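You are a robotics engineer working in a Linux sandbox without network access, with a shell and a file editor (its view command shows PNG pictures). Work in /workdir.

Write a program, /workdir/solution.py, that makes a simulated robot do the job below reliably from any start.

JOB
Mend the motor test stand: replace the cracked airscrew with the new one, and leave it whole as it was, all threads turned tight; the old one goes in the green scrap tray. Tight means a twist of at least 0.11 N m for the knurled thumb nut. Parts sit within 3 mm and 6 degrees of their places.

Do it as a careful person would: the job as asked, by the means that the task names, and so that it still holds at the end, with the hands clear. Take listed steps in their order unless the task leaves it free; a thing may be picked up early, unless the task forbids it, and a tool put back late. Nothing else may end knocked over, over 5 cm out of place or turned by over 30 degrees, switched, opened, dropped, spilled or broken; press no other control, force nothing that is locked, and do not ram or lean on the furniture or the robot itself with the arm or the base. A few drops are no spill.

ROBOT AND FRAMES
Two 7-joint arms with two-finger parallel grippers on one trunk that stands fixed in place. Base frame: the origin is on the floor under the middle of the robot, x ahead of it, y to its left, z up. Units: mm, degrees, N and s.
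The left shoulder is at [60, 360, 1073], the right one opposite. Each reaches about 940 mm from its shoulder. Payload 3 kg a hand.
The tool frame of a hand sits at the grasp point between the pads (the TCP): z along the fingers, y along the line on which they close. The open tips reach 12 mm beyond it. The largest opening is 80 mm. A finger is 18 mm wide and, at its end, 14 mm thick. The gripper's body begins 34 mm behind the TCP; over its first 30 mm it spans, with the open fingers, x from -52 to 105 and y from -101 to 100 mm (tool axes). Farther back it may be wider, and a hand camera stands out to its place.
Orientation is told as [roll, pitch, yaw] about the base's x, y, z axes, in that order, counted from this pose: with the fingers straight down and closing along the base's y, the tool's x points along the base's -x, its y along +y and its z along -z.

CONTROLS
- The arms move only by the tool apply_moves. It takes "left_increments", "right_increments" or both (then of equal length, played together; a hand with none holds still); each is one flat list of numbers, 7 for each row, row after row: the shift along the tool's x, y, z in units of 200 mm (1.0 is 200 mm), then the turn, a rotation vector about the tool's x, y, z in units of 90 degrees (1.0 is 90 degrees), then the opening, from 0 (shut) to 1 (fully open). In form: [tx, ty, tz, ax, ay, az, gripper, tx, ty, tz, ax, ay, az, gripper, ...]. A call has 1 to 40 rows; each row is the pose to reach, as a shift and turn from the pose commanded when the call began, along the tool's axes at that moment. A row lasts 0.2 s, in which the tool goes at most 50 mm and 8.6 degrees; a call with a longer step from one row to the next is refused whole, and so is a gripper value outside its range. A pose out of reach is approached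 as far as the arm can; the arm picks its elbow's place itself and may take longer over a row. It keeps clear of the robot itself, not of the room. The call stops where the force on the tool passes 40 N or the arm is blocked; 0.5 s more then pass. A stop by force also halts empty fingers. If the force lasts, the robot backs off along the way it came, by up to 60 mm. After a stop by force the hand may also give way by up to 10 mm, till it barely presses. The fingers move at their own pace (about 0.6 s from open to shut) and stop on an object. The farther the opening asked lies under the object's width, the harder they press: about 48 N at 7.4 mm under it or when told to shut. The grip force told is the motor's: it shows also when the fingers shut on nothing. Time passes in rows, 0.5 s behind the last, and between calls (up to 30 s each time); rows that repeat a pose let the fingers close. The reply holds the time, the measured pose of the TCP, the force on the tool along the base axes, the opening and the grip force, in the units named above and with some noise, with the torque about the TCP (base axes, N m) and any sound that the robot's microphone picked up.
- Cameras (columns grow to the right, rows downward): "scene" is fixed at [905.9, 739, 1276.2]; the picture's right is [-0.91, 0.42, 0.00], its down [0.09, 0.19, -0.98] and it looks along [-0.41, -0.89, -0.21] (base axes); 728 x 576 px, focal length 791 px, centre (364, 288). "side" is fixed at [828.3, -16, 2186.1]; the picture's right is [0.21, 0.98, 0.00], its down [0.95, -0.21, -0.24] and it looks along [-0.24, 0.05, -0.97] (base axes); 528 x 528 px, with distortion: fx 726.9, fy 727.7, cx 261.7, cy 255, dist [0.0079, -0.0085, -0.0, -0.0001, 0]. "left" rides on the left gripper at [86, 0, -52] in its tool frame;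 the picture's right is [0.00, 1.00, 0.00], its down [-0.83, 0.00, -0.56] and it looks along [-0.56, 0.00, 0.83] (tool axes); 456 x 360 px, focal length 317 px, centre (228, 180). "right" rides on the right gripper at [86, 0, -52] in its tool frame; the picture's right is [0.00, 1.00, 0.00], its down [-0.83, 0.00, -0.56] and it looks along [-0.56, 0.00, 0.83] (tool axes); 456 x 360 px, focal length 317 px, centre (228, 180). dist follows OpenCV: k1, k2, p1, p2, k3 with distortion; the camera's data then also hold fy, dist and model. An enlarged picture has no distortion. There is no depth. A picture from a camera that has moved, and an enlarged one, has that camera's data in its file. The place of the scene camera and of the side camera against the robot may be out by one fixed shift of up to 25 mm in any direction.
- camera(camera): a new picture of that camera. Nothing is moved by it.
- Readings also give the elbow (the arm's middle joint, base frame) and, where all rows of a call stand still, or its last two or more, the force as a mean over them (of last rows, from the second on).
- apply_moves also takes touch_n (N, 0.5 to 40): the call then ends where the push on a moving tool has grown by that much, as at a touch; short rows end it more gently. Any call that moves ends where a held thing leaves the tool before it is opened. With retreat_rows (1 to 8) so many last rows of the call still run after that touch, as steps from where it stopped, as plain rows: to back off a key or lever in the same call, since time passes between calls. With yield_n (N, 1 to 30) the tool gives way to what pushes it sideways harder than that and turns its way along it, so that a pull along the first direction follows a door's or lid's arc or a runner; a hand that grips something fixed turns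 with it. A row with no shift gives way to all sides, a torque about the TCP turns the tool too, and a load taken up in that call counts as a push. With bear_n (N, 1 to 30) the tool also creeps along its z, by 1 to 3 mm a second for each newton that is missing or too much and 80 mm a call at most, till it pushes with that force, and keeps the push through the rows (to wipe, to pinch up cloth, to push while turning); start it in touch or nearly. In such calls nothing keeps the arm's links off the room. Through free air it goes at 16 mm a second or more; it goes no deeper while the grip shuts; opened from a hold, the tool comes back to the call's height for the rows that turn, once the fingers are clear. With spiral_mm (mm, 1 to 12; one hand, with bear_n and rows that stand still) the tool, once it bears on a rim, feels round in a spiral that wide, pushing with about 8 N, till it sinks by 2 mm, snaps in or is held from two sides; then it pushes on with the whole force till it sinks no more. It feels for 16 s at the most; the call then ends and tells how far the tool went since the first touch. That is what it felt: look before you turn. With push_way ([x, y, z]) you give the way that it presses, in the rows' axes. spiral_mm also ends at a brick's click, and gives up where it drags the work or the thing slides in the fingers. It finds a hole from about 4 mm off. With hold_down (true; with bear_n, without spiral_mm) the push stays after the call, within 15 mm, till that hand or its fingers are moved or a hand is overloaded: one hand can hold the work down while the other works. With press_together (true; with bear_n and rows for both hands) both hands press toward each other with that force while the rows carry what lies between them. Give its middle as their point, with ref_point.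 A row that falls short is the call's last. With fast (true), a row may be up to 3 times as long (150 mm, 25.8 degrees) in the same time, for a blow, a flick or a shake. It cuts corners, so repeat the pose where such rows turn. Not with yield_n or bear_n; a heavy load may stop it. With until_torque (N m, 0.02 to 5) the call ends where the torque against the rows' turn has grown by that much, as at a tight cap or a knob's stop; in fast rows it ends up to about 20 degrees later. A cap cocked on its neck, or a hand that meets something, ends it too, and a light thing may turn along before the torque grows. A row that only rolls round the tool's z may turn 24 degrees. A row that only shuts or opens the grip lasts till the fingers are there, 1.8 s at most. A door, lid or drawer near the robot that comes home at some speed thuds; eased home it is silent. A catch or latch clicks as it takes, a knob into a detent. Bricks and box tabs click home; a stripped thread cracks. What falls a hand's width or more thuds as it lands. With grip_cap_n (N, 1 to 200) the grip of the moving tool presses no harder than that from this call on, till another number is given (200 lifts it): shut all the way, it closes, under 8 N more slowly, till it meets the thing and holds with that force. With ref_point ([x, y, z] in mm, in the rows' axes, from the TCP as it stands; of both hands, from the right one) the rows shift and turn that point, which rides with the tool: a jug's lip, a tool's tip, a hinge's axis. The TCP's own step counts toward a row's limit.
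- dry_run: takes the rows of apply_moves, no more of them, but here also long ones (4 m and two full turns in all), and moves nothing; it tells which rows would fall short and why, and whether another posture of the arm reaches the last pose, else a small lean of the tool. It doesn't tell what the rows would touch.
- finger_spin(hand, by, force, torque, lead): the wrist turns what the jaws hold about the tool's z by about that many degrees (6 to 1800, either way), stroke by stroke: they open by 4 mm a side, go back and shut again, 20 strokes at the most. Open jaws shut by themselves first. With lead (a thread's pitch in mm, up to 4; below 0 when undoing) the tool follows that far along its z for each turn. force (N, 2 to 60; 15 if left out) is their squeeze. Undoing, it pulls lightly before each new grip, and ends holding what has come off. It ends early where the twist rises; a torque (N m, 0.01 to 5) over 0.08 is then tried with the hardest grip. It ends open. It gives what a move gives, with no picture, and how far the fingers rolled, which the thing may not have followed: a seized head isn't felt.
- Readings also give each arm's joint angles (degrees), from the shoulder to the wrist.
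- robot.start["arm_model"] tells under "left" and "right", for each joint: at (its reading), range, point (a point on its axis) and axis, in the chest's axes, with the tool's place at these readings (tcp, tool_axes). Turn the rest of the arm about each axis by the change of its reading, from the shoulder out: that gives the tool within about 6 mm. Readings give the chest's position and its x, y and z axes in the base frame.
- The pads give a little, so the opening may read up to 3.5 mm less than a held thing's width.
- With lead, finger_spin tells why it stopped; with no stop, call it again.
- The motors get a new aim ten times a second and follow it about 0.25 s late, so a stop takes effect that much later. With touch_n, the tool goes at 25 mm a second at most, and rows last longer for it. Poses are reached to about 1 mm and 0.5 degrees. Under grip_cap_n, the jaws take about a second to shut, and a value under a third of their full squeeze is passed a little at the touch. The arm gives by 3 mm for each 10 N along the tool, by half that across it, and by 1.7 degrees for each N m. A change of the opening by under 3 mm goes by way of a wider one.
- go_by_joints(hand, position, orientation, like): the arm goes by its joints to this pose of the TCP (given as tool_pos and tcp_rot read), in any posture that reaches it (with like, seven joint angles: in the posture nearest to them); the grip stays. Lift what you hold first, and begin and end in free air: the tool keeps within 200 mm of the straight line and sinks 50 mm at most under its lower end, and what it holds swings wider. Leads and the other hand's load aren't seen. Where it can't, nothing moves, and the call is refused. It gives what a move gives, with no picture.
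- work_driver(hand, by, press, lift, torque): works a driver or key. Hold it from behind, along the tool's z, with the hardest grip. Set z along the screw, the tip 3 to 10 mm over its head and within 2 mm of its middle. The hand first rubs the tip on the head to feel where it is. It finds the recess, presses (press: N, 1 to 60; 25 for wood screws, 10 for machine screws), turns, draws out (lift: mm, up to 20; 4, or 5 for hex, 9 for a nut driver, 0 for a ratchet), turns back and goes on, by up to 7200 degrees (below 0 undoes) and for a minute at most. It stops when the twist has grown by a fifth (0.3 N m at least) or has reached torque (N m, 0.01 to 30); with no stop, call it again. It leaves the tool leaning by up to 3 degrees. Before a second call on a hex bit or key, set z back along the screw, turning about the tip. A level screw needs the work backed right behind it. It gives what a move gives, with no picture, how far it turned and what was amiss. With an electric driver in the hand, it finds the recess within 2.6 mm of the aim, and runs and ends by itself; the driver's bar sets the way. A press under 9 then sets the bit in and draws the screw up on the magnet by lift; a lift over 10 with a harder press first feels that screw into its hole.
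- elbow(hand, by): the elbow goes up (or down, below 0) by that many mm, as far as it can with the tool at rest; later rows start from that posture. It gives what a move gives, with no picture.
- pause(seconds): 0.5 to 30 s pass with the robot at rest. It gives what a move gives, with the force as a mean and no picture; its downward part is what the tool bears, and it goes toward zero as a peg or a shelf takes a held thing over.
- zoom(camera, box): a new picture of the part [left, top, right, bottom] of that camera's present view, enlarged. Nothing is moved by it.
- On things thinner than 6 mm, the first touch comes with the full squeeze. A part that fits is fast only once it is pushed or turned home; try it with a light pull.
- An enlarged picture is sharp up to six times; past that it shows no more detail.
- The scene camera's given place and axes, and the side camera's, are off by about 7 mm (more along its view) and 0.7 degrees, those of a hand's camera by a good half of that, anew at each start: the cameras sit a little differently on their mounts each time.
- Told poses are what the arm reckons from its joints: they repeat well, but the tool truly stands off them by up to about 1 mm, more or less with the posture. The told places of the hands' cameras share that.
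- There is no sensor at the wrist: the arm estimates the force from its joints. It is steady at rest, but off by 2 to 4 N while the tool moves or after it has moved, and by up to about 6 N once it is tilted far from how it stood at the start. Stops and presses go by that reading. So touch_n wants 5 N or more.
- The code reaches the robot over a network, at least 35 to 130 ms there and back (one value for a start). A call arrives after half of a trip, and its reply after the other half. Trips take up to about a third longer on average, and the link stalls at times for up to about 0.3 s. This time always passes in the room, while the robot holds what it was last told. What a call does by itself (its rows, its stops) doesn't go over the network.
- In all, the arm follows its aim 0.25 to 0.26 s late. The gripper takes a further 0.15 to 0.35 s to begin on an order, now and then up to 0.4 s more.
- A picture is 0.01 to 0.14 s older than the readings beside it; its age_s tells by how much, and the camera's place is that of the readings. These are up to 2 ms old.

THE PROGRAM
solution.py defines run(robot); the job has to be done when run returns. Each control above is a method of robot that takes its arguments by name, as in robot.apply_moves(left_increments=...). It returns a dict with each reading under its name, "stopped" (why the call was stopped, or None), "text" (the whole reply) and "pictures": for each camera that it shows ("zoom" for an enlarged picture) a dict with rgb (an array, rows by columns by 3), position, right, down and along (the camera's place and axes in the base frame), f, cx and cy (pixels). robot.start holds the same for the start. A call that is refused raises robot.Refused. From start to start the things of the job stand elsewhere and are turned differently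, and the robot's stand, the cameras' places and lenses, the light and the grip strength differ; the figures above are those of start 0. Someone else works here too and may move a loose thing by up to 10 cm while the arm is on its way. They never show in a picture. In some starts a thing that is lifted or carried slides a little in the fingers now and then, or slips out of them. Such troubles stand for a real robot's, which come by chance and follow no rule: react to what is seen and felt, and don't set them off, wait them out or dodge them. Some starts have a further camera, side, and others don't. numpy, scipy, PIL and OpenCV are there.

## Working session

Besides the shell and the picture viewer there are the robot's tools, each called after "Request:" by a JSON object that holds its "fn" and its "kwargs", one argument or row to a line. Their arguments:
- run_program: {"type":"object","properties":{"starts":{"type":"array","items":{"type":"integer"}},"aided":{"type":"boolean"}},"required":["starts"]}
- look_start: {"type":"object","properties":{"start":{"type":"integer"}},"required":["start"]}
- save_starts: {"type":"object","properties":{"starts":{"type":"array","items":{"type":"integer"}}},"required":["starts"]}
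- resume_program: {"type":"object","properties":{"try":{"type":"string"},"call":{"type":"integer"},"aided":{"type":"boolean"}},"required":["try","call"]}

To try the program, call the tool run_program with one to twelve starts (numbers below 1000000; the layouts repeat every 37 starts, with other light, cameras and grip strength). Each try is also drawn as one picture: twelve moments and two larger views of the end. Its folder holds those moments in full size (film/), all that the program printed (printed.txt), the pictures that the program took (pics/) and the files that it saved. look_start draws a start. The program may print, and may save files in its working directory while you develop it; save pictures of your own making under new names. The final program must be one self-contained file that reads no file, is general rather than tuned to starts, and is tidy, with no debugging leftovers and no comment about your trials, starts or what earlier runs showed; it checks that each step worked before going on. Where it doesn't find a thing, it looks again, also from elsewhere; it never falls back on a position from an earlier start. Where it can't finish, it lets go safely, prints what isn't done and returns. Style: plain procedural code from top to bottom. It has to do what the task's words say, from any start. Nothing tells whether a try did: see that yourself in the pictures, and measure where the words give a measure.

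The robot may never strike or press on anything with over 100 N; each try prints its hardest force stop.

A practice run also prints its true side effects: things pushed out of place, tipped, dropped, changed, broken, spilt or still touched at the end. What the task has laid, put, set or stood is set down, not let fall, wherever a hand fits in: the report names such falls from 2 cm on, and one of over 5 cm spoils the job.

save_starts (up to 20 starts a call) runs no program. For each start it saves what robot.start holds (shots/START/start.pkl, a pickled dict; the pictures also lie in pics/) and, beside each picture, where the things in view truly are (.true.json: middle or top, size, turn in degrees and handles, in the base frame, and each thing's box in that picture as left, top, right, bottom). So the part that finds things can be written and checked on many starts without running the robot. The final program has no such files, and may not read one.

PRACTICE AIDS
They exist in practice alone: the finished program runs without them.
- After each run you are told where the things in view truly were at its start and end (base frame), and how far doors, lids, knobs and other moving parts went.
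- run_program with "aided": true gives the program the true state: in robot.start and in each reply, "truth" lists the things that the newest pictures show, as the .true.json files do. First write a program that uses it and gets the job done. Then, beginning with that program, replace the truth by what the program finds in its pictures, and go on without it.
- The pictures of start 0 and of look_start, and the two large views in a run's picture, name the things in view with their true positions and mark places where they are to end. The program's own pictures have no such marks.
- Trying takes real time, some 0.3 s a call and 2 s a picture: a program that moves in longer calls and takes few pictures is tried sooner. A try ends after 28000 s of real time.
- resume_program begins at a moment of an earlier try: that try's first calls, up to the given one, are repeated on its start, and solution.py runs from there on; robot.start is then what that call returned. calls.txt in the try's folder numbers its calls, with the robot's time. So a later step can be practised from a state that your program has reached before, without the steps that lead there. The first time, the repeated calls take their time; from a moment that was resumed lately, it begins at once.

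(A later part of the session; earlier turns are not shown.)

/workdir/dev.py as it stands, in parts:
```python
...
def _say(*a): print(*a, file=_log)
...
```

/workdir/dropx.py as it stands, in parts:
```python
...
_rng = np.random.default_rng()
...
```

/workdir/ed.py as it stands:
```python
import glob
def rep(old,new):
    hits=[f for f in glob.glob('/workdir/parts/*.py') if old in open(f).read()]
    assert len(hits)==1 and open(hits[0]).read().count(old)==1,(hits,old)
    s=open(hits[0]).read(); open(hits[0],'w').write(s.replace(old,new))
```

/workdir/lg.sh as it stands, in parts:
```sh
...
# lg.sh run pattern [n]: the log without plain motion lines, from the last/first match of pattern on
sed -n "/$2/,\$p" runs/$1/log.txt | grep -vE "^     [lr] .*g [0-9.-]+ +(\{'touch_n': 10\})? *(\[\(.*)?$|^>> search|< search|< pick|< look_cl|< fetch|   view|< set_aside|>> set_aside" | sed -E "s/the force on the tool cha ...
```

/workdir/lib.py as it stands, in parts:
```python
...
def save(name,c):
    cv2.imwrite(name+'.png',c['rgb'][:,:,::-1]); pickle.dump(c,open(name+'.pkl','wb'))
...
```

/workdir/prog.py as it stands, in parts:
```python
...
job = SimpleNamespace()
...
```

Request:
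{"fn": "resume_program", "kwargs": {
  "try": "036_start137",
  "call": 112,
  "aided": true
}}

```text
start 137: the program ran to its end; ended at 763 s after 41 calls; force stops 0; side effects: none; picture: runs/038_start137/film.png
truly, at the start (base frame, mm): new airscrew middle [650.0, 20.0, 890.0], turned 0.0 degrees; spinner middle [660.0, 155.0, 998.0], turned -90.0 degrees; cracked airscrew middle [660.0, 155.0, 971.0], turned -65.0 degrees; green scrap tray top [739.0, -86.0, 872.0], turned -94.0 degrees; stick cell middle [585.0, 360.0, 906.0], turned -90.0 degrees; stick cell middle [585.0, 392.0, 906.0], turned 0.0 degrees; stick cell middle [585.0, 424.0, 906.0], turned -90.0 degrees; stick cell middle [585.0, 456.0, 906.0], turned 90.0 degrees; stick cell middle [585.0, 488.0, 906.0], turned 0.0 degrees; stick cell middle [585.0, 520.0, 906.0], turned -90.0 degrees
truly, at the end (base frame, mm): new airscrew middle [660.0, 154.0, 971.0], turned -64.0 degrees; knurled thumb nut middle [660.0, 155.0, 984.0], turned -117.0 degrees; spinner middle [660.0, 155.0, 998.0], turned 50.0 degrees; cracked airscrew middle [740.0, -88.0, 877.0], turned -3.0 degrees; green scrap tray top [739.0, -86.0, 872.0], turned -94.0 degrees; stick cell middle [585.0, 424.0, 906.0], turned -90.0 degrees; stick cell middle [585.0, 456.0, 906.0], turned 90.0 degrees; stick cell middle [585.0, 392.0, 906.0], turned 0.0 degrees; stick cell middle [585.0, 488.0, 906.0], turned 0.0 degrees; stick cell middle [584.0, 362.0, 906.0], turned -90.0 degrees; stick cell middle [585.0, 520.0, 906.0], turned -90.0 degrees; field pack plug middle [585.0, 556.0, 900.0], turned -90.0 degrees; field pack lead middle [618.0, 586.0, 903.0]; balance lead middle [586.0, 638.0, 894.0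]; field pack middle [715.0, 655.0, 882.0], turned 180.0 degrees; nut driver middle [805.0, 470.0, 877.0], turned 180.0 degrees
truly, parts that move: temperature dial turns from 0 (shut) to 240 (open) degrees: 0 at the start, 0 to 0 on the way, 0 at the end; fume fan switch turns from -12 (shut) to 12 (open) degrees: -12 at the start, -12 to -12 on the way, -12 at the end; fan rotor turns from 0 (shut) to 360 (open) degrees: 0 at the start, 0 to 0 on the way, 0 at the end
The stand is mended.
t 762.5 real 211 views 8
```

```bash
cd /workdir; cut -c1-210 runs/038_start137/log.txt | sed -E 's/the force on the tool changed.*/touch/' | head -90
```

```text
STATE 1 fit_spinner 585.9
>> fit_spinner
>> search new airscrew
  < search -> True @[659.7 154.9 969.2] R(114.8,1.00)
>> search spinner
     l 588.7 [587.7, 401.0, 1046.3] [0.0, -0.1, -4.9] F [-0.1, 1.6, -0.1] j-4,-1,0 o 32.8 g 0.1   
     l 590.8 [587.8, 401.0, 1046.2] [0.0, -0.1, -4.9] F [0.0, 1.5, 0.1] j-4,-1,0 o 79.9 g 0.0   
   view 1 left
     l 594.9 [666.4, 467.1, 1046.7] [-0.1, 0.0, -94.8] F [0.2, 0.1, 1.0] j-10,12,0 o 79.9 g 0.1   
   view 2 left
  < spot (view1,view2) spinner -> True @[659.  412.4 881.1] R(-78.4,-0.28)
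   truth [661. 405. 880.] rel [  1.  249.7  12.9] 41.0 tilt 105
  < search -> True @[659.  412.4 881.1] R(-78.4,-0.28)
>> fetch spinner ([660.  155.3 990.1],R(-0.0,1.00))
  < route spinner ([660.  155.3 990.1],R(-0.0,1.00)) -> ({hand=left cost=5.21 pick=G(y-78 p31 l-75 s0 c2.27) put=G(y-110 p-75 l-75 s0 c2.86)},None) @[659.  412.4 881.1] R(-78.4,-0.28)
>> pick left spinner G(y-78 p31 l-75 s0 c2.27)
     l 612.5 [662.9, 392.2, 1044.5] [0.3, 30.7, -78.4] F [0.7, 0.4, -0.9] j5,15,0 o 45.0 g 0.0   
     l 617.9 [662.7, 392.3, 930.6] [-0.2, 31.0, -78.6] F [0.2, -0.2, 0.6] j5,24,0 o 45.0 g 0.1 {'touch_n': 10}  
   view 3 left
  < confirm view3 spinner -> True @[659.3 412.3 881.1] R(-77.8,-0.28)
  < look_closely left spinner G(y-78 p31 l-75 s0 c2.27) -> True @[659.3 412.3 881.1] R(-77.8,-0.28)
     l 620.7 [662.1, 401.1, 916.7] [-0.8, 30.8, -78.3] F [0.3, 0.8, 3.6] j4,25,0 o 45.0 g 0.1 {'touch_n': 10} ["stopped in row 8 (left hand): touch
     l 622.3 [663.4, 391.8, 929.3] [0.7, 31.1, -77.0] F [0.5, -0.5, -0.8] j5,24,0 o 45.0 g 0.0   
  < reach_down left spinner G(y-78 p31 l-75 s0 c2.27) -> False @[659.3 412.3 881.1] R(-77.8,-0.28)
  < pick -> False @[659.3 412.3 881.1] R(-77.8,-0.28)
  < fetch -> None @[659.3 412.3 881.1] R(-77.8,-0.28)
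  < fit_spinner -> False
STATE 2 fit_spinner 622.3
>> fit_spinner
>> search new airscrew
  < search -> True @[659.7 154.9 969.2] R(114.8,1.00)
>> search spinner
  < search -> True @[659.3 412.3 881.1] R(-77.8,-0.28)
>> fetch spinner ([660.  155.3 990.1],R(-0.0,1.00))
  < route spinner ([660.  155.3 990.1],R(-0.0,1.00)) -> ({hand=left cost=6.97 pick=G(y-78 p46 l-60 s0 c4.85) put=G(y-110 p-60 l-60 s0 c2.04)},None) @[659.3 412.3 881.1] R(-77.8,-0.28)
>> pick left spinner G(y-78 p46 l-60 s0 c4.85)
     l 639.8 [665.7, 383.4, 1044.3] [0.1, 46.2, -77.9] F [-0.1, 0.4, -0.4] j10,21,0 o 45.0 g 0.1   
     l 645.6 [665.4, 384.3, 923.4] [0.1, 46.2, -77.8] F [1.3, -1.3, 1.2] j10,30,-1 o 45.0 g 0.1 {'touch_n': 10}  
   view 4 left
  < confirm view4 spinner -> True @[659.5 411.8 881.1] R(-77.1,-0.28)
  < look_closely left spinner G(y-78 p46 l-60 s0 c4.85) -> True @[659.5 411.8 881.1] R(-77.1,-0.28)
     l 648.1 [665.4, 384.2, 923.5] [0.2, 46.2, -77.8] F [1.7, -1.2, 0.9] j10,30,-1 o 34.0 g 0.1   
     l 650.6 [662.7, 398.4, 910.9] [-1.3, 45.5, -77.5] F [2.4, -1.5, 2.3] j9,31,-1 o 34.0 g 0.0 {'touch_n': 10} ["stopped in row 9 (left hand): touch
     l 652.2 [665.6, 384.0, 921.9] [1.2, 46.2, -76.6] F [0.4, 0.3, 0.0] j10,30,-1 o 34.0 g 0.1   
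  < reach_down left spinner G(y-77 p46 l-60 s0 c4.85) -> False @[659.5 411.8 881.1] R(-77.1,-0.28)
  < pick -> False @[659.5 411.8 881.1] R(-77.1,-0.28)
  < fetch -> None @[659.5 411.8 881.1] R(-77.1,-0.28)
  < fit_spinner -> False
STATE 3 fit_spinner 652.2
>> fit_spinner
>> search new airscrew
  < search -> True @[659.7 154.9 969.2] R(114.8,1.00)
>> search spinner
  < search -> True @[659.5 411.8 881.1] R(-77.1,-0.28)
>> fetch spinner ([660.  155.3 990.1],R(-0.0,1.00))
  < route spinner ([660.  155.3 990.1],R(-0.0,1.00)) -> ({hand=left cost=4.76 pick=G(y-197 p4 l110 s60 c2.65) put=G(y-90 p4 l110 s60 c1.84)},([680.  295.3 881.1],R(30.0,-0.28))) @[659.5 411.8 881.1] R(-77.1,-0.
>> pick left spinner G(y-197 p4 l110 s60 c2.65)
     l 671.5 [656.3, 412.2, 1044.3] [0.0, 3.9, 162.9] F [0.4, -1.2, 1.0] j-8,8,3 o 45.0 g 0.1   
     l 677.0 [657.0, 412.5, 934.1] [0.0, 3.9, 163.0] F [0.3, 0.4, 0.7] j-8,16,3 o 45.0 g 0.0 {'touch_n': 10}  
   view 5 left
  < confirm view5 spinner -> True @[660.4 411.6 881.1] R(-77.9,-0.28)
  < look_closely left spinner G(y-197 p4 l110 s60 c2.65) -> True @[660.4 411.6 881.1] R(-77.9,-0.28)
     l 679.3 [657.1, 412.4, 934.2] [0.0, 3.9, 163.0] F [0.6, 0.4, 0.5] j-8,16,3 o 64.1 g 0.1   
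     l 683.1 [660.4, 412.4, 885.5] [0.0, 3.9, 162.1] F [0.8, -0.1, 0.7] j-9,22,4 o 64.1 g 0.0 {'touch_n': 10}  
  < reach_down left spinner G(y-198 p4 l110 s60 c2.65) -> True @[660.4 411.6 881.1] R(-77.9,-0.28)
     l 684.9 [660.4, 412.4, 885.4] [0.0, 3.9, 162.1] F [1.4, 0.8, 0.8] j-9,22,4 o 37.3 g 40.6 {'grip_cap_n': 40}  
  load [-0.   0.7  4.3] tilt -119.8 yaw -77.9
     l 686.9 [658.3, 412.3, 933.2] [0.0, 3.9, 162.1] F [0.4, -0.4, 0.7] j-9,17,4 o 37.3 g 40.7   [([660.0, 408.0, 929.0], 48.0, 112)]
  < pick -> True @[660.4 411.6 881.1] R(-77.9,-0.28)
>> set_aside left ([680.  295.3 881.1],R(30.0,-0.28))
>> set_down left [680.  295.3 881.1] R(30.0,-0.28) G(y-90 p4 l110 s60 c1.84)
     l 693.2 [679.8, 293.1, 921.6] [0.3, 4.1, -90.3] F [-0.1, 1.7, 1.7] j9,23,-2 o 37.3 g 41.4   [([684.0, 295.0, 917.0], 155.0, 112)]
     l 697.0 [680.5, 295.2, 885.0] [-0.1, 4.0, -89.9] F [0.8, 0.5, 1.1] j8,26,-2 o 37.3 g 41.3 {'touch_n': 6} ["stopped in row 16 (left hand): touch
     l 698.6 [680.0, 295.2, 885.0] [-0.1, 4.0, -89.8] F [0.9, -0.5, 0.8] j8,26,-2 o 53.3 g 0.0   
     l 700.4 [679.9, 292.4, 932.2] [-0.1, 4.0, -89.8] F [0.9, -0.4, 1.4] j8,22,-1 o 53.3 g 0.2   
   view 6 left
  < confirm view6 spinner -> True @[675.9 293.8 881.1] R(30.5,-0.28)
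  < set_down -> True
  < set_aside -> None
  < fetch -> None @[675.9 293.8 881.1] R(30.5,-0.28)
  < fit_spinner -> False
STATE 4 fit_spinner 700.4
>> fit_spinner
>> search new airscrew
  < search -> True @[659.7 154.9 969.2] R(114.8,1.00)
>> search spinner
  < search -> True @[675.9 293.8 881.1] R(30.5,-0.28)
>> fetch spinner ([660.  155.3 990.1],R(-0.0,1.00))
  < route spinner ([660.  155.3 990.1],R(-0.0,1.00)) -> ({hand=left cost=3.81 pick=G(y31 p36 l-70 s0 c1.18) put=G(y25 p-70 l-70 s0 c2.62)},None) @[675.9 293.8 881.1] R(30.5,-0.28)
>> pick left spinner G(y31 p36 l-70 s0 c1.18)
```

```bash
cd /workdir; cat runs/036_start135/printed.txt | cut -c1-200; python3 -c "
from PIL import Image, ImageDraw
import glob,json,numpy as np
fs=sorted(glob.glob('runs/036_start135/pics/*.png'))[16:]
print(len(fs))
w,h=228,180
cols=7
m=Image.new('RGB',(cols*w,((len(fs)+cols-1)//cols)*h))
for i,f in enumerate(fs):
    im=Image.open(f).resize((w,h),Image.LANCZOS); ImageDraw.Draw(im).text((4,4),f.split('/')[-1][:-4],fill=(255,255,0)); m.paste(im,((i%cols)*w,(i//cols)*h))
m.save('v/m.png')"
```

```text
The thumb nut slipped from the fingers.
The stand is mended.
36
```

View /workdir/v/m.png

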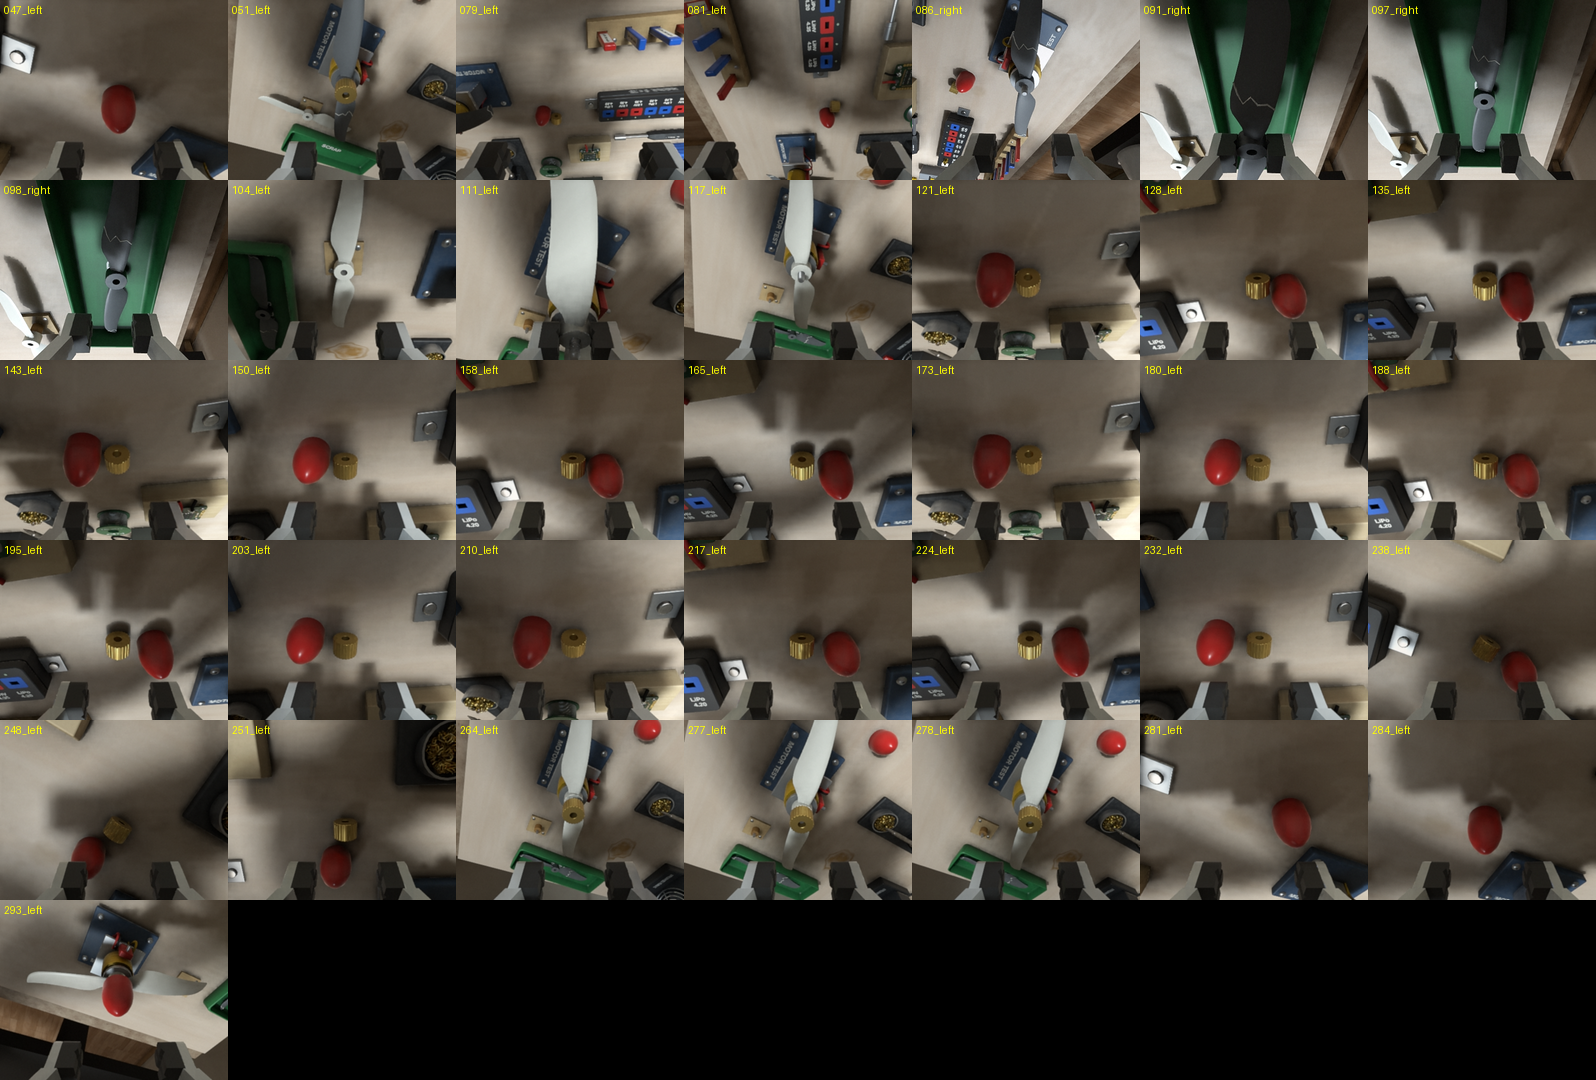

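```bash
cd /workdir; python3 - <<'E'
from ed import rep
rep("np.interp(room, [-4, 0, 8], [5, 1, 0])","np.interp(room, [-12, -4, 0, 8], [11, 5, 1, 0])")
E
cat > fakex.py <<'E'

_fake = [_rng.random() < 0.3]
_ton = take_off_nut
def take_off_nut():
    if _fake[0]:
        _fake[0] = False; _say('FAKE nut off'); print('FAKE')
        job.nut.pos = job.stand.pos + [20, 160, 7.5]
        return True
    return _ton()
E
cat parts/*.py > prog.py; cp -r parts parts_v3d; cat prog.py dev.py dropx.py fakex.py > solution.py; python3 -c "import solution" && rm -f log.txt
```

```text
(no output)
```

Request:
{"fn": "run_program", "kwargs": {
  "starts": [145,147,148,149,150,151,152,153],
  "aided": true
}}

```text
start 145: the program ran to its end; ended at 1019 s after 245 calls; force stops 0; side effects: none; picture: runs/039_start145/film.png
truly, at the start (base frame, mm): new airscrew middle [700.0, -130.0, 890.0], turned 0.0 degrees; spinner middle [710.0, 5.0, 998.0], turned -90.0 degrees; cracked airscrew middle [710.0, 5.0, 971.0], turned -65.0 degrees; green scrap tray top [668.0, -221.0, 872.0], turned 77.0 degrees; stick cell middle [635.0, 210.0, 906.0], turned -90.0 degrees; stick cell middle [635.0, 242.0, 906.0], turned 0.0 degrees; stick cell middle [635.0, 274.0, 906.0], turned -90.0 degrees; stick cell middle [635.0, 306.0, 906.0], turned 90.0 degrees; scrap tray middle [668.0, -221.0, 880.0], turned 77.0 degrees; stick cell middle [635.0, 338.0, 906.0], turned 0.0 degrees; stick cell middle [635.0, 370.0, 906.0], turned -90.0 degrees
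truly, at the end (base frame, mm): new airscrew middle [710.0, 5.0, 971.0], turned -64.0 degrees; knurled thumb nut middle [710.0, 5.0, 984.0], turned -143.0 degrees; spinner middle [1011.0, 295.0, 880.0], turned -126.0 degrees; cracked airscrew middle [674.0, -222.0, 877.0], turned -13.0 degrees; green scrap tray top [668.0, -221.0, 872.0], turned 77.0 degrees; field pack plug middle [635.0, 406.0, 900.0], turned -90.0 degrees; stick cell middle [635.0, 370.0, 906.0], turned -90.0 degrees; balance plug middle [635.0, 440.0, 897.0], turned -90.0 degrees; stick cell middle [635.0, 338.0, 906.0], turned 0.0 degrees; balance lead middle [636.0, 488.0, 894.0]; stick cell middle [635.0, 306.0, 906.0], turned 90.0 degrees; field pack lead middle [668.0, 436.0, 903.0]; stick cell middle [635.0, 274.0, 906.0], turned -90.0 degrees; stick cell middle [635.0, 242.0, 906.0], turned 0.0 degrees; stick cell middle [635.0, 210.0, 906.0], turned -90.0 degrees; scrap tray middle [668.0, -221.0, 880.0], turned 77.0 degrees
truly, parts that move: temperature dial turns from 0 (shut) to 240 (open) degrees: 0 at the start, 0 to 0 on the way, 0 at the end; pitch stick turns from 0 (shut) to 27 (open) degrees: -0 at the start, -0 to -0 on the way, -0 at the end; roll gimbal turns from 0 (shut) to 25 (open) degrees: 0 at the start, 0 to 0 on the way, 0 at the end; beeper switch turns from -22 (shut) to 22 (open) degrees: -22 at the start, -22 to -22 on the way, -22 at the end; transmitter power switch turns from -12 (shut) to 12 (open) degrees: -12 at the start, -12 to -12 on the way, -12 at the end; throttle stick turns from -27 (shut) to 27 (open) degrees: -27 at the start, -27 to -27 on the way, -27 at the end; yaw gimbal turns from 0 (shut) to 25 (open) degrees: 0 at the start, 0 to 0 on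 the way, 0 at the end
dropped spinner
dropped thumb nut
dropped spinner
dropped spinner
Stopped: the spinner is not to be found. Not done: push the spinner on.
t 1019.4 real 1587 views 65

start 147: the program ran to its end; ended at 794 s after 188 calls; force stops 0; side effects: none; picture: runs/039_start147/film.png
truly, at the start (base frame, mm): new airscrew middle [750.0, -80.0, 890.0], turned 0.0 degrees; spinner middle [760.0, 55.0, 998.0], turned -90.0 degrees; cracked airscrew middle [760.0, 55.0, 971.0], turned -65.0 degrees; green scrap tray top [780.0, -188.0, 872.0], turned -84.0 degrees; stick cell middle [685.0, 260.0, 906.0], turned -90.0 degrees; stick cell middle [685.0, 292.0, 906.0], turned 0.0 degrees; stick cell middle [685.0, 324.0, 906.0], turned -90.0 degrees; stick cell middle [685.0, 356.0, 906.0], turned 90.0 degrees
truly, at the end (base frame, mm): new airscrew middle [760.0, 55.0, 971.0], turned -65.0 degrees; spinner middle [827.0, 59.0, 880.0], turned 50.0 degrees; cracked airscrew middle [780.0, -191.0, 877.0], turned -175.0 degrees; green scrap tray top [780.0, -188.0, 872.0], turned -84.0 degrees; stick cell middle [685.0, 292.0, 906.0], turned 0.0 degrees; stick cell middle [685.0, 260.0, 906.0], turned -90.0 degrees
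truly, parts that move: fan rotor turns from 0 (shut) to 360 (open) degrees: 0 at the start, 0 to 0 on the way, 0 at the end; fume fan switch turns from -12 (shut) to 12 (open) degrees: -12 at the start, -12 to -12 on the way, -12 at the end
FAKE
The cracked airscrew holds fast on the shaft.
dropped cracked airscrew
dropped cracked airscrew
dropped thumb nut
dropped spinner
Stopped: no hand can take the spinner from where it lies. Not done: push the spinner on.
t 794.1 real 1184 views 44

start 148: the program ran to its end; ended at 607 s after 122 calls; force stops 0; side effects: none; picture: runs/039_start148/film.png
truly, at the start (base frame, mm): new airscrew middle [600.0, 20.0, 890.0], turned 0.0 degrees; spinner middle [610.0, 155.0, 998.0], turned -90.0 degrees; cracked airscrew middle [610.0, 155.0, 971.0], turned -65.0 degrees; green scrap tray top [697.0, -78.0, 872.0], turned -90.0 degrees; stick cell middle [535.0, 360.0, 906.0], turned -90.0 degrees; scrap tray middle [697.0, -78.0, 880.0], turned -90.0 degrees; stick cell middle [535.0, 392.0, 906.0], turned 0.0 degrees; stick cell middle [535.0, 424.0, 906.0], turned -90.0 degrees; stick cell middle [535.0, 456.0, 906.0], turned 90.0 degrees; stick cell middle [535.0, 488.0, 906.0], turned 0.0 degrees; stick cell middle [535.0, 520.0, 906.0], turned -90.0 degrees; field pack plug middle [535.0, 556.0, 900.0], turned -90.0 degrees
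truly, at the end (base frame, mm): new airscrew middle [610.0, 155.0, 971.0], turned -65.0 degrees; spinner middle [610.0, 155.0, 998.0], turned -90.0 degrees; cracked airscrew middle [694.0, -78.0, 877.0], turned 2.0 degrees; green scrap tray top [697.0, -78.0, 872.0], turned -90.0 degrees; stick cell middle [535.0, 424.0, 906.0], turned -90.0 degrees; stick cell middle [535.0, 456.0, 906.0], turned 90.0 degrees; stick cell middle [535.0, 392.0, 906.0], turned 0.0 degrees; stick cell middle [535.0, 488.0, 906.0], turned 0.0 degrees; stick cell middle [535.0, 360.0, 906.0], turned -90.0 degrees; stick cell middle [535.0, 520.0, 906.0], turned -90.0 degrees; field pack plug middle [535.0, 556.0, 900.0], turned -90.0 degrees; balance plug middle [535.0, 590.0, 897.0], turned -90.0 degrees; field pack lead middle [568.0, 586.0, 903.0]; balance lead middle [536.0, 638.0, 894.0]; field pack middle [665.0, 655.0, 882.0], turned 180.0 degrees; nut driver middle [755.0, 470.0, 877.0], turned 180.0 degrees
truly, parts that move: temperature dial turns from 0 (shut) to 240 (open) degrees: 0 at the start, 0 to 0 on the way, 0 at the end; fume fan switch turns from -12 (shut) to 12 (open) degrees: -12 at the start, -12 to -12 on the way, -12 at the end; fan rotor turns from 0 (shut) to 360 (open) degrees: 0 at the start, 0 to 0 on the way, 0 at the end
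dropped new airscrew
The stand is mended.
t 606.9 real 944 views 27

start 149: the program ran to its end; ended at 764 s after 212 calls; force stops 0; side effects: test nut on the floor; picture: runs/039_start149/film.png
truly, at the start (base frame, mm): new airscrew middle [700.0, -80.0, 890.0], turned 0.0 degrees; spinner middle [710.0, 55.0, 998.0], turned -90.0 degrees; cracked airscrew middle [710.0, 55.0, 971.0], turned -65.0 degrees; green scrap tray top [783.0, -166.0, 872.0], turned 95.0 degrees; stick cell middle [635.0, 260.0, 906.0], turned -90.0 degrees; stick cell middle [635.0, 292.0, 906.0], turned 0.0 degrees; stick cell middle [635.0, 324.0, 906.0], turned -90.0 degrees; stick cell middle [635.0, 356.0, 906.0], turned 90.0 degrees; stick cell middle [635.0, 388.0, 906.0], turned 0.0 degrees; stick cell middle [635.0, 420.0, 906.0], turned -90.0 degrees; field pack plug middle [635.0, 456.0, 900.0], turned -90.0 degrees
truly, at the end (base frame, mm): new airscrew middle [710.0, 55.0, 971.0], turned -61.0 degrees; spinner middle [760.0, 164.0, 886.0], turned -90.0 degrees; cracked airscrew middle [780.0, -171.0, 877.0], turned 5.0 degrees; green scrap tray top [783.0, -168.0, 872.0], turned 95.0 degrees; stick cell middle [635.0, 420.0, 906.0], turned -90.0 degrees; stick cell middle [635.0, 388.0, 906.0], turned 0.0 degrees; field pack plug middle [635.0, 456.0, 900.0], turned -90.0 degrees; stick cell middle [635.0, 356.0, 906.0], turned 90.0 degrees; balance plug middle [635.0, 490.0, 897.0], turned -90.0 degrees; stick cell middle [635.0, 324.0, 906.0], turned -90.0 degrees; balance lead middle [636.0, 538.0, 894.0]; stick cell middle [635.0, 292.0, 906.0], turned 0.0 degrees; field pack lead middle [668.0, 486.0, 903.0]; stick cell middle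 [635.0, 260.0, 906.0], turned -90.0 degrees; field pack middle [765.0, 555.0, 882.0], turned 180.0 degrees
truly, parts that move: temperature dial turns from 0 (shut) to 240 (open) degrees: 0 at the start, 0 to 0 on the way, 0 at the end; fume fan switch turns from -12 (shut) to 12 (open) degrees: -12 at the start, -12 to -12 on the way, -12 at the end; fan rotor turns from 0 (shut) to 360 (open) degrees: 0 at the start, 0 to 0 on the way, 0 at the end; soldering station switch turns from -12 (shut) to 12 (open) degrees: -12 at the start, -12 to -12 on the way, -12 at the end
dropped cracked airscrew
dropped new airscrew
dropped thumb nut
dropped thumb nut
dropped thumb nut
Stopped: the thumb nut is not to be found. Not done: screw the thumb nut tight; push the spinner on.
t 764.4 real 1220 views 56

start 150: the program ran to its end; ended at 1094 s after 286 calls; force stops 1, the hardest at 40 N; side effects: none; picture: runs/039_start150/film.png
truly, at the start (base frame, mm): new airscrew middle [700.0, -80.0, 890.0], turned 0.0 degrees; spinner middle [710.0, 55.0, 998.0], turned -90.0 degrees; cracked airscrew middle [710.0, 55.0, 971.0], turned -65.0 degrees; green scrap tray top [742.0, -168.0, 872.0], turned -90.0 degrees; stick cell middle [635.0, 260.0, 906.0], turned -90.0 degrees; stick cell middle [635.0, 292.0, 906.0], turned 0.0 degrees; scrap tray middle [742.0, -168.0, 880.0], turned -90.0 degrees; stick cell middle [635.0, 324.0, 906.0], turned -90.0 degrees; stick cell middle [635.0, 356.0, 906.0], turned 90.0 degrees
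truly, at the end (base frame, mm): new airscrew middle [710.0, 55.0, 971.0], turned -39.0 degrees; knurled thumb nut middle [834.0, 85.0, 878.0], turned 67.0 degrees; spinner middle [780.0, 180.0, 886.0], turned -92.0 degrees; cracked airscrew middle [745.0, -166.0, 877.0], turned -2.0 degrees; green scrap tray top [742.0, -168.0, 872.0], turned -90.0 degrees; stick cell middle [635.0, 420.0, 906.0], turned -90.0 degrees; stick cell middle [635.0, 388.0, 906.0], turned 0.0 degrees; field pack plug middle [635.0, 456.0, 900.0], turned -90.0 degrees; stick cell middle [635.0, 356.0, 906.0], turned 90.0 degrees; balance plug middle [635.0, 490.0, 897.0], turned -90.0 degrees; stick cell middle [635.0, 324.0, 906.0], turned -90.0 degrees; balance lead middle [636.0, 538.0, 894.0]; stick cell middle [635.0, 292.0, 906.0], turned 0.0 degrees; field pack lead middle [668.0, 486.0, 903.0]; stick cell middle [633.0, 260.0, 906.0], turned -90.0 degrees; field pack middle [765.0, 555.0, 882.0], turned 180.0 degrees
dropped thumb nut
dropped thumb nut
dropped thumb nut
dropped thumb nut
Trying another way: the left arm does not get to [ 816.   88. 1043.].
Stopped: it did not work in 24 goes. Not done: screw the thumb nut tight; push the spinner on.
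t 1094.2 real 1634 views 66

start 151: the program ran to its end; ended at 4235 s after 583 calls; force stops 0; side effects: none; picture: runs/039_start151/film.png
truly, at the start (base frame, mm): new airscrew middle [600.0, -30.0, 890.0], turned 0.0 degrees; spinner middle [610.0, 105.0, 998.0], turned -90.0 degrees; cracked airscrew middle [610.0, 105.0, 971.0], turned -65.0 degrees; green scrap tray top [630.0, -102.0, 872.0], turned -89.0 degrees; stick cell middle [535.0, 310.0, 906.0], turned -90.0 degrees; stick cell middle [535.0, 342.0, 906.0], turned 0.0 degrees; stick cell middle [535.0, 374.0, 906.0], turned -90.0 degrees; stick cell middle [535.0, 406.0, 906.0], turned 90.0 degrees; brass wool ball middle [770.0, 110.0, 888.0], turned -90.0 degrees; stick cell middle [535.0, 438.0, 906.0], turned 0.0 degrees; speed controller board middle [790.0, 290.0, 882.0], turned -90.0 degrees; stick cell middle [535.0, 470.0, 906.0], turned -90.0 degrees; solder reel middle [850.0, 195.0, 880.0], turned -90.0 degrees; scrap tray middle [630.0, -102.0, 880.0], turned -89.0 degrees; soldering iron middle [849.0, 110.0, 907.0], turned -90.0 degrees; soldering iron stand middle [835.0, 110.0, 889.0], turned -90.0 degrees
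truly, at the end (base frame, mm): new airscrew middle [611.0, 105.0, 971.0], turned -64.0 degrees; knurled thumb nut middle [610.0, 104.0, 984.0], turned 173.0 degrees; spinner middle [660.0, 215.0, 886.0], turned -91.0 degrees; cracked airscrew middle [636.0, -105.0, 877.0], turned 1.0 degrees; green scrap tray top [630.0, -102.0, 872.0], turned -89.0 degrees; stick cell middle [535.0, 438.0, 906.0], turned 0.0 degrees; stick cell middle [535.0, 406.0, 906.0], turned 90.0 degrees; stick cell middle [535.0, 470.0, 906.0], turned -90.0 degrees; stick cell middle [535.0, 374.0, 906.0], turned -90.0 degrees; stick cell middle [535.0, 342.0, 906.0], turned 0.0 degrees; field pack plug middle [535.0, 506.0, 900.0], turned -90.0 degrees; stick cell middle [535.0, 310.0, 906.0], turned -90.0 degrees; balance plug middle [535.0, 540.0, 897.0], turned -90.0 degrees; field pack lead middle [568.0, 536.0, 903.0]; balance lead middle [536.0, 588.0, 894.0]; field pack middle [665.0, 605.0, 882.0], turned 180.0 degrees
truly, parts that move: fume fan switch turns from -12 (shut) to 12 (open) degrees: -12 at the start, -12 to -12 on the way, -12 at the end
FAKE
The cracked airscrew holds fast on the shaft.
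dropped thumb nut
dropped cracked airscrew
dropped new airscrew
dropped thumb nut
Stopped: it did not work in 24 goes. Not done: screw the thumb nut tight; push the spinner on.
t 4234.7 real 6004 views 112

start 152: the program ran to its end; ended at 874 s after 198 calls; force stops 0; side effects: none; picture: runs/039_start152/film.png
truly, at the start (base frame, mm): new airscrew middle [600.0, -80.0, 890.0], turned 0.0 degrees; spinner middle [610.0, 55.0, 998.0], turned -90.0 degrees; cracked airscrew middle [610.0, 55.0, 971.0], turned -65.0 degrees; green scrap tray top [706.0, -169.0, 872.0], turned -81.0 degrees; stick cell middle [535.0, 260.0, 906.0], turned -90.0 degrees; stick cell middle [535.0, 292.0, 906.0], turned 0.0 degrees; stick cell middle [535.0, 324.0, 906.0], turned -90.0 degrees; stick cell middle [535.0, 356.0, 906.0], turned 90.0 degrees; stick cell middle [535.0, 388.0, 906.0], turned 0.0 degrees; scrap tray middle [706.0, -169.0, 880.0], turned -81.0 degrees; stick cell middle [535.0, 420.0, 906.0], turned -90.0 degrees; field pack plug middle [535.0, 456.0, 900.0], turned -90.0 degrees; field pack lead middle [568.0, 486.0, 903.0]; balance plug middle [535.0, 490.0, 897.0], turned -90.0 degrees; brass wool ball middle [770.0, 60.0, 888.0], turned -90.0 degrees
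truly, at the end (base frame, mm): new airscrew middle [610.0, 55.0, 971.0], turned -65.0 degrees; knurled thumb nut middle [610.0, 55.0, 984.0], turned -118.0 degrees; spinner middle [610.0, 55.0, 998.0], turned -54.0 degrees; cracked airscrew middle [712.0, -170.0, 877.0], turned 15.0 degrees; green scrap tray top [706.0, -169.0, 872.0], turned -81.0 degrees; stick cell middle [535.0, 420.0, 906.0], turned -90.0 degrees; stick cell middle [535.0, 388.0, 906.0], turned 0.0 degrees; field pack plug middle [535.0, 456.0, 900.0], turned -90.0 degrees; stick cell middle [535.0, 356.0, 906.0], turned 90.0 degrees; balance plug middle [535.0, 490.0, 897.0], turned -90.0 degrees; stick cell middle [535.0, 324.0, 906.0], turned -90.0 degrees; field pack lead middle [568.0, 486.0, 903.0]; balance lead middle [536.0, 538.0, 894.0]; stick cell middle [535.0, 292.0, 906.0], turned 0.0 degrees; stick cell middle [535.0, 260.0, 906.0], turned -90.0 degrees; field pack middle [665.0, 555.0, 882.0], turned 180.0 degrees
truly, parts that move: temperature dial turns from 0 (shut) to 240 (open) degrees: 0 at the start, 0 to 0 on the way, 0 at the end; fume fan switch turns from -12 (shut) to 12 (open) degrees: -12 at the start, -12 to -12 on the way, -12 at the end; fan rotor turns from 0 (shut) to 360 (open) degrees: 0 at the start, 0 to 0 on the way, 0 at the end; soldering station switch turns from -12 (shut) to 12 (open) degrees: -12 at the start, -12 to -12 on the way, -12 at the end
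FAKE
The cracked airscrew holds fast on the shaft.
dropped thumb nut
dropped spinner
The stand is mended.
t 874.4 real 1308 views 46

start 153: the program ran to its end; ended at 635 s after 126 calls; force stops 0; side effects: none; picture: runs/039_start153/film.png
truly, at the start (base frame, mm): new airscrew middle [650.0, -130.0, 890.0], turned 0.0 degrees; spinner middle [660.0, 5.0, 998.0], turned -90.0 degrees; cracked airscrew middle [660.0, 5.0, 971.0], turned -65.0 degrees; green scrap tray top [642.0, -232.0, 872.0], turned -95.0 degrees; stick cell middle [585.0, 210.0, 906.0], turned -90.0 degrees; stick cell middle [585.0, 242.0, 906.0], turned 0.0 degrees; stick cell middle [585.0, 274.0, 906.0], turned -90.0 degrees; stick cell middle [585.0, 306.0, 906.0], turned 90.0 degrees; scrap tray middle [642.0, -232.0, 880.0], turned -95.0 degrees; stick cell middle [585.0, 338.0, 906.0], turned 0.0 degrees
truly, at the end (base frame, mm): new airscrew middle [659.0, 5.0, 971.0], turned -65.0 degrees; spinner middle [660.0, 5.0, 998.0], turned -90.0 degrees; cracked airscrew middle [643.0, -234.0, 877.0], turned -5.0 degrees; green scrap tray top [642.0, -232.0, 872.0], turned -95.0 degrees; field pack plug middle [585.0, 406.0, 900.0], turned -90.0 degrees; stick cell middle [585.0, 370.0, 906.0], turned -90.0 degrees; balance plug middle [585.0, 440.0, 897.0], turned -90.0 degrees; stick cell middle [585.0, 338.0, 906.0], turned 0.0 degrees; balance lead middle [586.0, 488.0, 894.0]; field pack lead middle [618.0, 436.0, 903.0]; stick cell middle [585.0, 306.0, 906.0], turned 90.0 degrees; stick cell middle [585.0, 274.0, 906.0], turned -90.0 degrees; stick cell middle [585.0, 242.0, 906.0], turned 0.0 degrees; stick cell middle [585.0, 210.0,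 906.0], turned -90.0 degrees; scrap tray middle [642.0, -232.0, 880.0], turned -95.0 degrees; field pack middle [715.0, 505.0, 882.0], turned 180.0 degrees
truly, parts that move: temperature dial turns from 0 (shut) to 240 (open) degrees: 0 at the start, 0 to 0 on the way, 0 at the end; fume fan switch turns from -12 (shut) to 12 (open) degrees: -12 at the start, -12 to -12 on the way, -12 at the end
The stand is mended.
t 635.0 real 1011 views 27
```

```bash
cd /workdir; grep -n "STATE\|DROP" runs/039_start151/log.txt | tr '\n' ';' | cut -c1-1500; echo; awk '/DROP 4/{f=1} f{print; n++} n>105{exit}' runs/039_start151/log.txt | grep -v ">> search\|< search\|   view" | sed -E "s/the force on the tool changed.*/touch/; s/'push_way.*\} //; s/ j[-0-9,]+//; s/\{'hand.*\} //" | cut -c1-200
```

```text
36:STATE 1 take_off_spinner 40.1;66:STATE 2 scrap_old_airscrew 77.1;68:STATE 3 take_off_nut 77.1;96:STATE 4 scrap_old_airscrew 95.9;98:STATE 5 take_off_nut 95.9;138:DROP 1 thumb nut [ 19.5 159.8  43.7] t 340.0;139:STATE 6 take_off_nut 340.0;181:DROP 2 cracked airscrew [  23.6 -207.7   56.3] t 382.1;182:STATE 7 scrap_old_airscrew 382.1;184:STATE 8 take_off_nut 382.1;236:STATE 9 fit_new_airscrew 433.8;258:DROP 3 new airscrew [ -0.3  -0.3 135.7] t 458.3;259:STATE 10 fit_new_airscrew 458.3;325:STATE 11 fit_nut 562.0;348:DROP 4 thumb nut [ -0.9  -0.3 138.2] t 583.4;349:STATE 12 fit_nut 583.4;376:STATE 13 fit_nut 613.2;412:STATE 14 fit_nut 658.1;428:STATE 15 fit_nut 676.0;464:STATE 16 fit_nut 832.5;487:STATE 17 fit_nut 865.1;530:STATE 18 fit_nut 1206.2;554:STATE 19 fit_nut 1240.3;597:STATE 20 fit_nut 1579.9;621:STATE 21 fit_nut 1612.3;664:STATE 22 fit_nut 1952.1;681:STATE 23 fit_nut 1971.3;724:STATE 24 fit_nut 2316.1;748:STATE 25 fit_nut 2349.7;792:STATE 26 fit_nut 2690.1;816:STATE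 27 fit_nut 2724.2;859:STATE 28 fit_nut 3065.6;883:STATE 29 fit_nut 3102.0;926:STATE 30 fit_nut 3442.6;950:STATE 31 fit_nut 3479.1;993:STATE 32 fit_nut 3818.7;1017:STATE 33 fit_nut 3854.8;1060:STATE 34 fit_nut 4195.9;

DROP 4 thumb nut [ -0.9  -0.3 138.2] t 583.4
STATE 12 fit_nut 583.4
>> fit_nut
     l 587.4 [538.3, 111.2, 1048.6] [-0.2, 0.2, -5.0] F [-0.1, 0.9, 1.0] o 28.6 g 0.0   
     l 589.5 [538.3, 111.1, 1048.6] [-0.2, 0.2, -5.0] F [1.1, 0.7, -0.9] o 79.8 g 0.0   
     l 593.7 [615.0, 176.1, 1047.9] [0.0, 0.2, -94.9] F [0.2, 0.5, 0.2] o 79.8 g 0.1   
  < spot (view40,view41) thumb nut -> True @[617.1 172.5 875.2] R(-0.0,1.00)
   truth [617. 172. 875.] rel [ 6.9 66.8  7.3] 97.0 tilt 180
>> fetch thumb nut ([610.1 105.2 984.2],R(-0.0,1.00))
>> uncover thumb nut
>> swing_airscrew 159.69
     l 598.6 [584.5, 170.8, 1003.2] [0.1, 0.2, -64.8] F [-0.9, 1.8, -0.1] o 79.8 g 0.1   
     l 601.0 [584.5, 170.8, 1003.2] [0.1, 0.1, -64.8] F [-1.0, 1.3, 0.9] o 35.7 g 0.0   
     l 603.3 [584.5, 170.4, 978.2] [0.1, 0.1, -64.8] F [0.1, 1.2, 0.0] o 35.7 g 0.1 {'touch_n': 8}  
     l 605.0 [584.4, 170.4, 978.2] [0.2, -0.3, -64.8] F [0.6, 1.6, 1.9] o 19.7 g 0.1   
     l 609.9 [545.8, 133.3, 977.9] [0.0, 0.0, -20.1] F [1.8, -0.3, 0.1] o 19.7 g 0.2 {'touch_n': 10}  
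     l 611.7 [545.8, 133.3, 977.9] [0.0, 0.0, -20.1] F [1.1, 1.1, 0.4] o 35.7 g 0.0   
     l 613.2 [546.1, 133.9, 1003.3] [0.0, 0.0, -20.1] F [-0.2, 1.1, 0.7] o 35.7 g 0.0   
  < swing_airscrew -> None
  < uncover -> True @[617.1 172.5 875.2] R(-0.0,1.00)
  < fetch -> None @[617.1 172.5 875.2] R(-0.0,1.00)
  < fit_nut -> False
STATE 13 fit_nut 613.2
>> fit_nut
     l 615.6 [504.4, 114.1, 1098.1] [-0.2, 0.1, -5.2] F [-0.1, 0.7, 0.9] o 35.7 g 0.1   
     l 617.9 [504.4, 114.1, 1098.1] [-0.2, 0.1, -5.2] F [0.6, 1.2, 1.5] o 80.0 g 0.0   
     l 621.9 [619.2, 209.9, 1097.4] [-0.4, 0.3, -95.0] F [-0.6, 0.8, 0.7] o 80.0 g 0.1   
  < spot (view42,view43) new airscrew -> True @[609.8 105.  971.2] R(158.3,1.00)
   truth [610. 104. 971.] rel [ -0.1  -1.2 103.3] 159.0 tilt 0
>> fetch thumb nut ([610.1 105.2 984.2],R(-0.0,1.00))
  < route thumb nut ([610.1 105.2 984.2],R(-0.0,1.00)) -> ({hand=left cost=3.42 pick=G(y-95 p-25 l-25 s0 c1.80) put=G(y-95 p-25 l-25 s0 c1.62)},None) @[617.1 172.5 875.2] R(-0.0,1.00)
>> pick left thumb nut G(y-95 p-25 l-25 s0 c1.80)
     l 629.1 [618.6, 189.4, 1044.8] [0.3, -25.2, -95.2] F [1.5, -1.4, 2.5] o 36.8 g 0.0   
     l 634.8 [618.4, 189.2, 928.1] [0.0, -25.0, -95.0] F [0.3, -0.2, 2.1] o 36.8 g 0.0 {'touch_n': 10}  
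  < confirm view44 thumb nut -> True @[616.8 173.2 875.2] R(-0.0,1.00)
  < look_closely left thumb nut G(y-95 p-25 l-25 s0 c1.80) -> True @[616.8 173.2 875.2] R(-0.0,1.00)
     l 638.8 [616.7, 173.3, 884.1] [0.0, -25.0, -95.0] F [0.6, -0.6, 1.3] o 36.8 g 0.1 {'touch_n': 10}  
  < reach_down left thumb nut G(y-95 p-25 l-25 s0 c1.80) -> True @[616.8 173.2 875.2] R(-0.0,1.00)
     l 640.7 [616.7, 173.3, 884.0] [0.0, -25.0, -95.0] F [-0.9, -1.9, 2.1] o 18.9 g 40.8 {'grip_cap_n': 40}  
  load [3.6 0.1 8. ] tilt -0.0 yaw -0.0
     l 642.7 [618.5, 190.4, 928.4] [0.0, -25.0, -95.0] F [1.1, -1.2, 0.4] o 18.9 g 40.7   [([618.0, 189.0, 920.0], 97.0, 180)]
  < pick -> True @[616.8 173.2 875.2] R(-0.0,1.00)
  < fetch -> {hand=left cost=3.42 pick=G(y-95 p-25 l-25 s0 c1.80) put=G(y-95 p-25 l-25 s0 c1.62)} @[616.8 173.2 875.2] R(-0.0,1.00)
>> slide_on left G(y-95 p-25 l-25 s0 c1.62) 8
     l 645.6 [610.1, 105.0, 1014.9] [0.0, -25.0, -95.0] F [-0.4, -0.2, -0.4] o 18.9 g 41.3   [([610.0, 104.0, 1006.0], 97.0, 180)]
     l 648.5 [610.1, 105.2, 992.8] [0.0, -25.0, -95.0] F [1.3, 0.6, 0.6] o 18.9 g 40.7 {'touch_n': 6} ["stopped in row 11 (left hand): touch
     l 654.0 [609.4, 106.6, 992.6] [0.7, -25.2, -95.1] F [2.7, -1.9, 1.6] o 18.9 g 41.1 {'bear_n': 8, 'spiral_mm': 3.5, ['the left tool went since the first touch: [-0.5, 1.1, 0.1]', 'stopped in row 4
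  < slide_on -> True
     l 655.8 [609.4, 106.5, 992.6] [0.7, -25.1, -95.1] F [1.8, -0.5, 0.4] o 34.9 g 0.0   
     l 658.1 [610.2, 123.6, 1054.8] [-0.1, -25.1, -94.8] F [0.2, -1.0, 0.3] o 34.9 g 0.0   
  < fit_nut -> False
STATE 14 fit_nut 658.1
>> fit_nut
>> swing_airscrew 114.69
     l 661.7 [546.6, 134.8, 1003.5] [0.1, -0.1, -21.7] F [0.1, 0.5, -0.8] o 34.9 g 0.0   
     l 663.7 [547.0, 135.4, 1003.5] [0.1, -0.1, -21.7] F [-0.3, 1.2, -0.6] o 35.9 g 0.0   
     l 666.0 [545.9, 135.4, 978.4] [0.1, -0.1, -21.7] F [-0.5, -0.3, 0.2] o 35.9 g 0.1 {'touch_n': 8}  
     l 667.8 [545.9, 135.4, 978.4] [0.1, -0.1, -21.7] F [0.3, 0.3, 0.2] o 19.9 g 0.0   
     l 672.7 [585.8, 170.7, 977.2] [-0.3, 0.2, -65.5] F [0.7, 1.6, -0.6] o 19.9 g 0.0 {'touch_n': 10}  
     l 674.5 [585.6, 170.4, 977.3] [-0.2, 0.2, -65.5] F [-0.2, 1.8, 1.7] o 35.9 g 0.1   
     l 676.0 [585.7, 170.7, 1002.6] [-0.2, 0.1, -65.4] F [1.1, -0.1, -0.6] o 35.9 g 0.2   
  < swing_airscrew -> None
  < fit_nut -> False
STATE 15 fit_nut 676.0
>> fit_nut
     l 679.7 [503.9, 114.0, 1097.4] [-0.4, -0.3, -5.1] F [-0.4, -0.1, -0.8] o 35.9 g 0.0   
     l 681.5 [503.9, 114.0, 1097.4] [-0.4, -0.3, -5.1] F [-0.4, 0.1, -0.8] o 80.0 g 0.0   
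     l 685.5 [618.1, 211.1, 1098.1] [-0.2, 0.1, -94.9] F [-0.3, 0.4, -0.5] o 80.0 g 0.1   
  < spot (view45,view46) new airscrew -> True @[610.1 105.4 971.2] R(114.9,1.00)
   truth [611. 105. 971.] rel [  0.9  -0.2 103.3] 115.0 tilt 0
>> grasp_nut
     l 690.2 [610.3, 104.8, 1056.5] [0.4, 0.0, -65.0] F [0.1, 0.7, 0.6] o 36.5 g 0.1   
     l 691.3 [610.5, 105.1, 1056.5] [-0.1, -0.2, -65.0] F [1.6, 0.2, -1.1] o 36.5 g 0.1 {'touch_n': 10}  
  < confirm view47 thumb nut -> True @[610.3 105.4 984.2] R(-0.0,1.00)
  < look_closely left thumb nut G(y-65 p0 l0 s0 c0.00) -> True @[610.3 105.4 984.2] R(-0.0,1.00)
     l 696.1 [610.0, 106.0, 991.6] [-0.2, 0.3, -65.0] F [-1.2, 0.5, 1.5] o 36.5 g 0.0 {'touch_n': 10}  
  < reach_down left thumb nut G(y-65 p0 l0 s0 c0.00) -> True @[610.1 105.2 984.2] R(-0.0,1.00)
  < grasp_nut -> G(y-65 p0 l0 s0 c0.00)
     l 697.6 [609.9, 105.9, 991.7] [-0.2, 0.3, -65.0] F [-0.9, 0.0, 1.9] o 36.5 g 0.0 {'grip_cap_n': 200}  
     l 760.6 [609.6, 104.9, 991.2] [-0.4, 0.7, -66.3] F [0.7, 0.9, -0.8] o 31.5 g 0.1 ['fingers rolled: 900.0', 'strokes: 7'] 
     l 762.1 [609.3, 105.4, 994.9] [-0.3, 0.2, -66.3] F [0.8, 2.1, 0.2] o 32.3 g 0.1   
     l 763.6 [609.3, 105.4, 994.8] [-0.3, 0.2, -66.3] F [1.1, 1.1, -0.3] o 32.3 g 0.1 {'grip_cap_n': 200}  
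```

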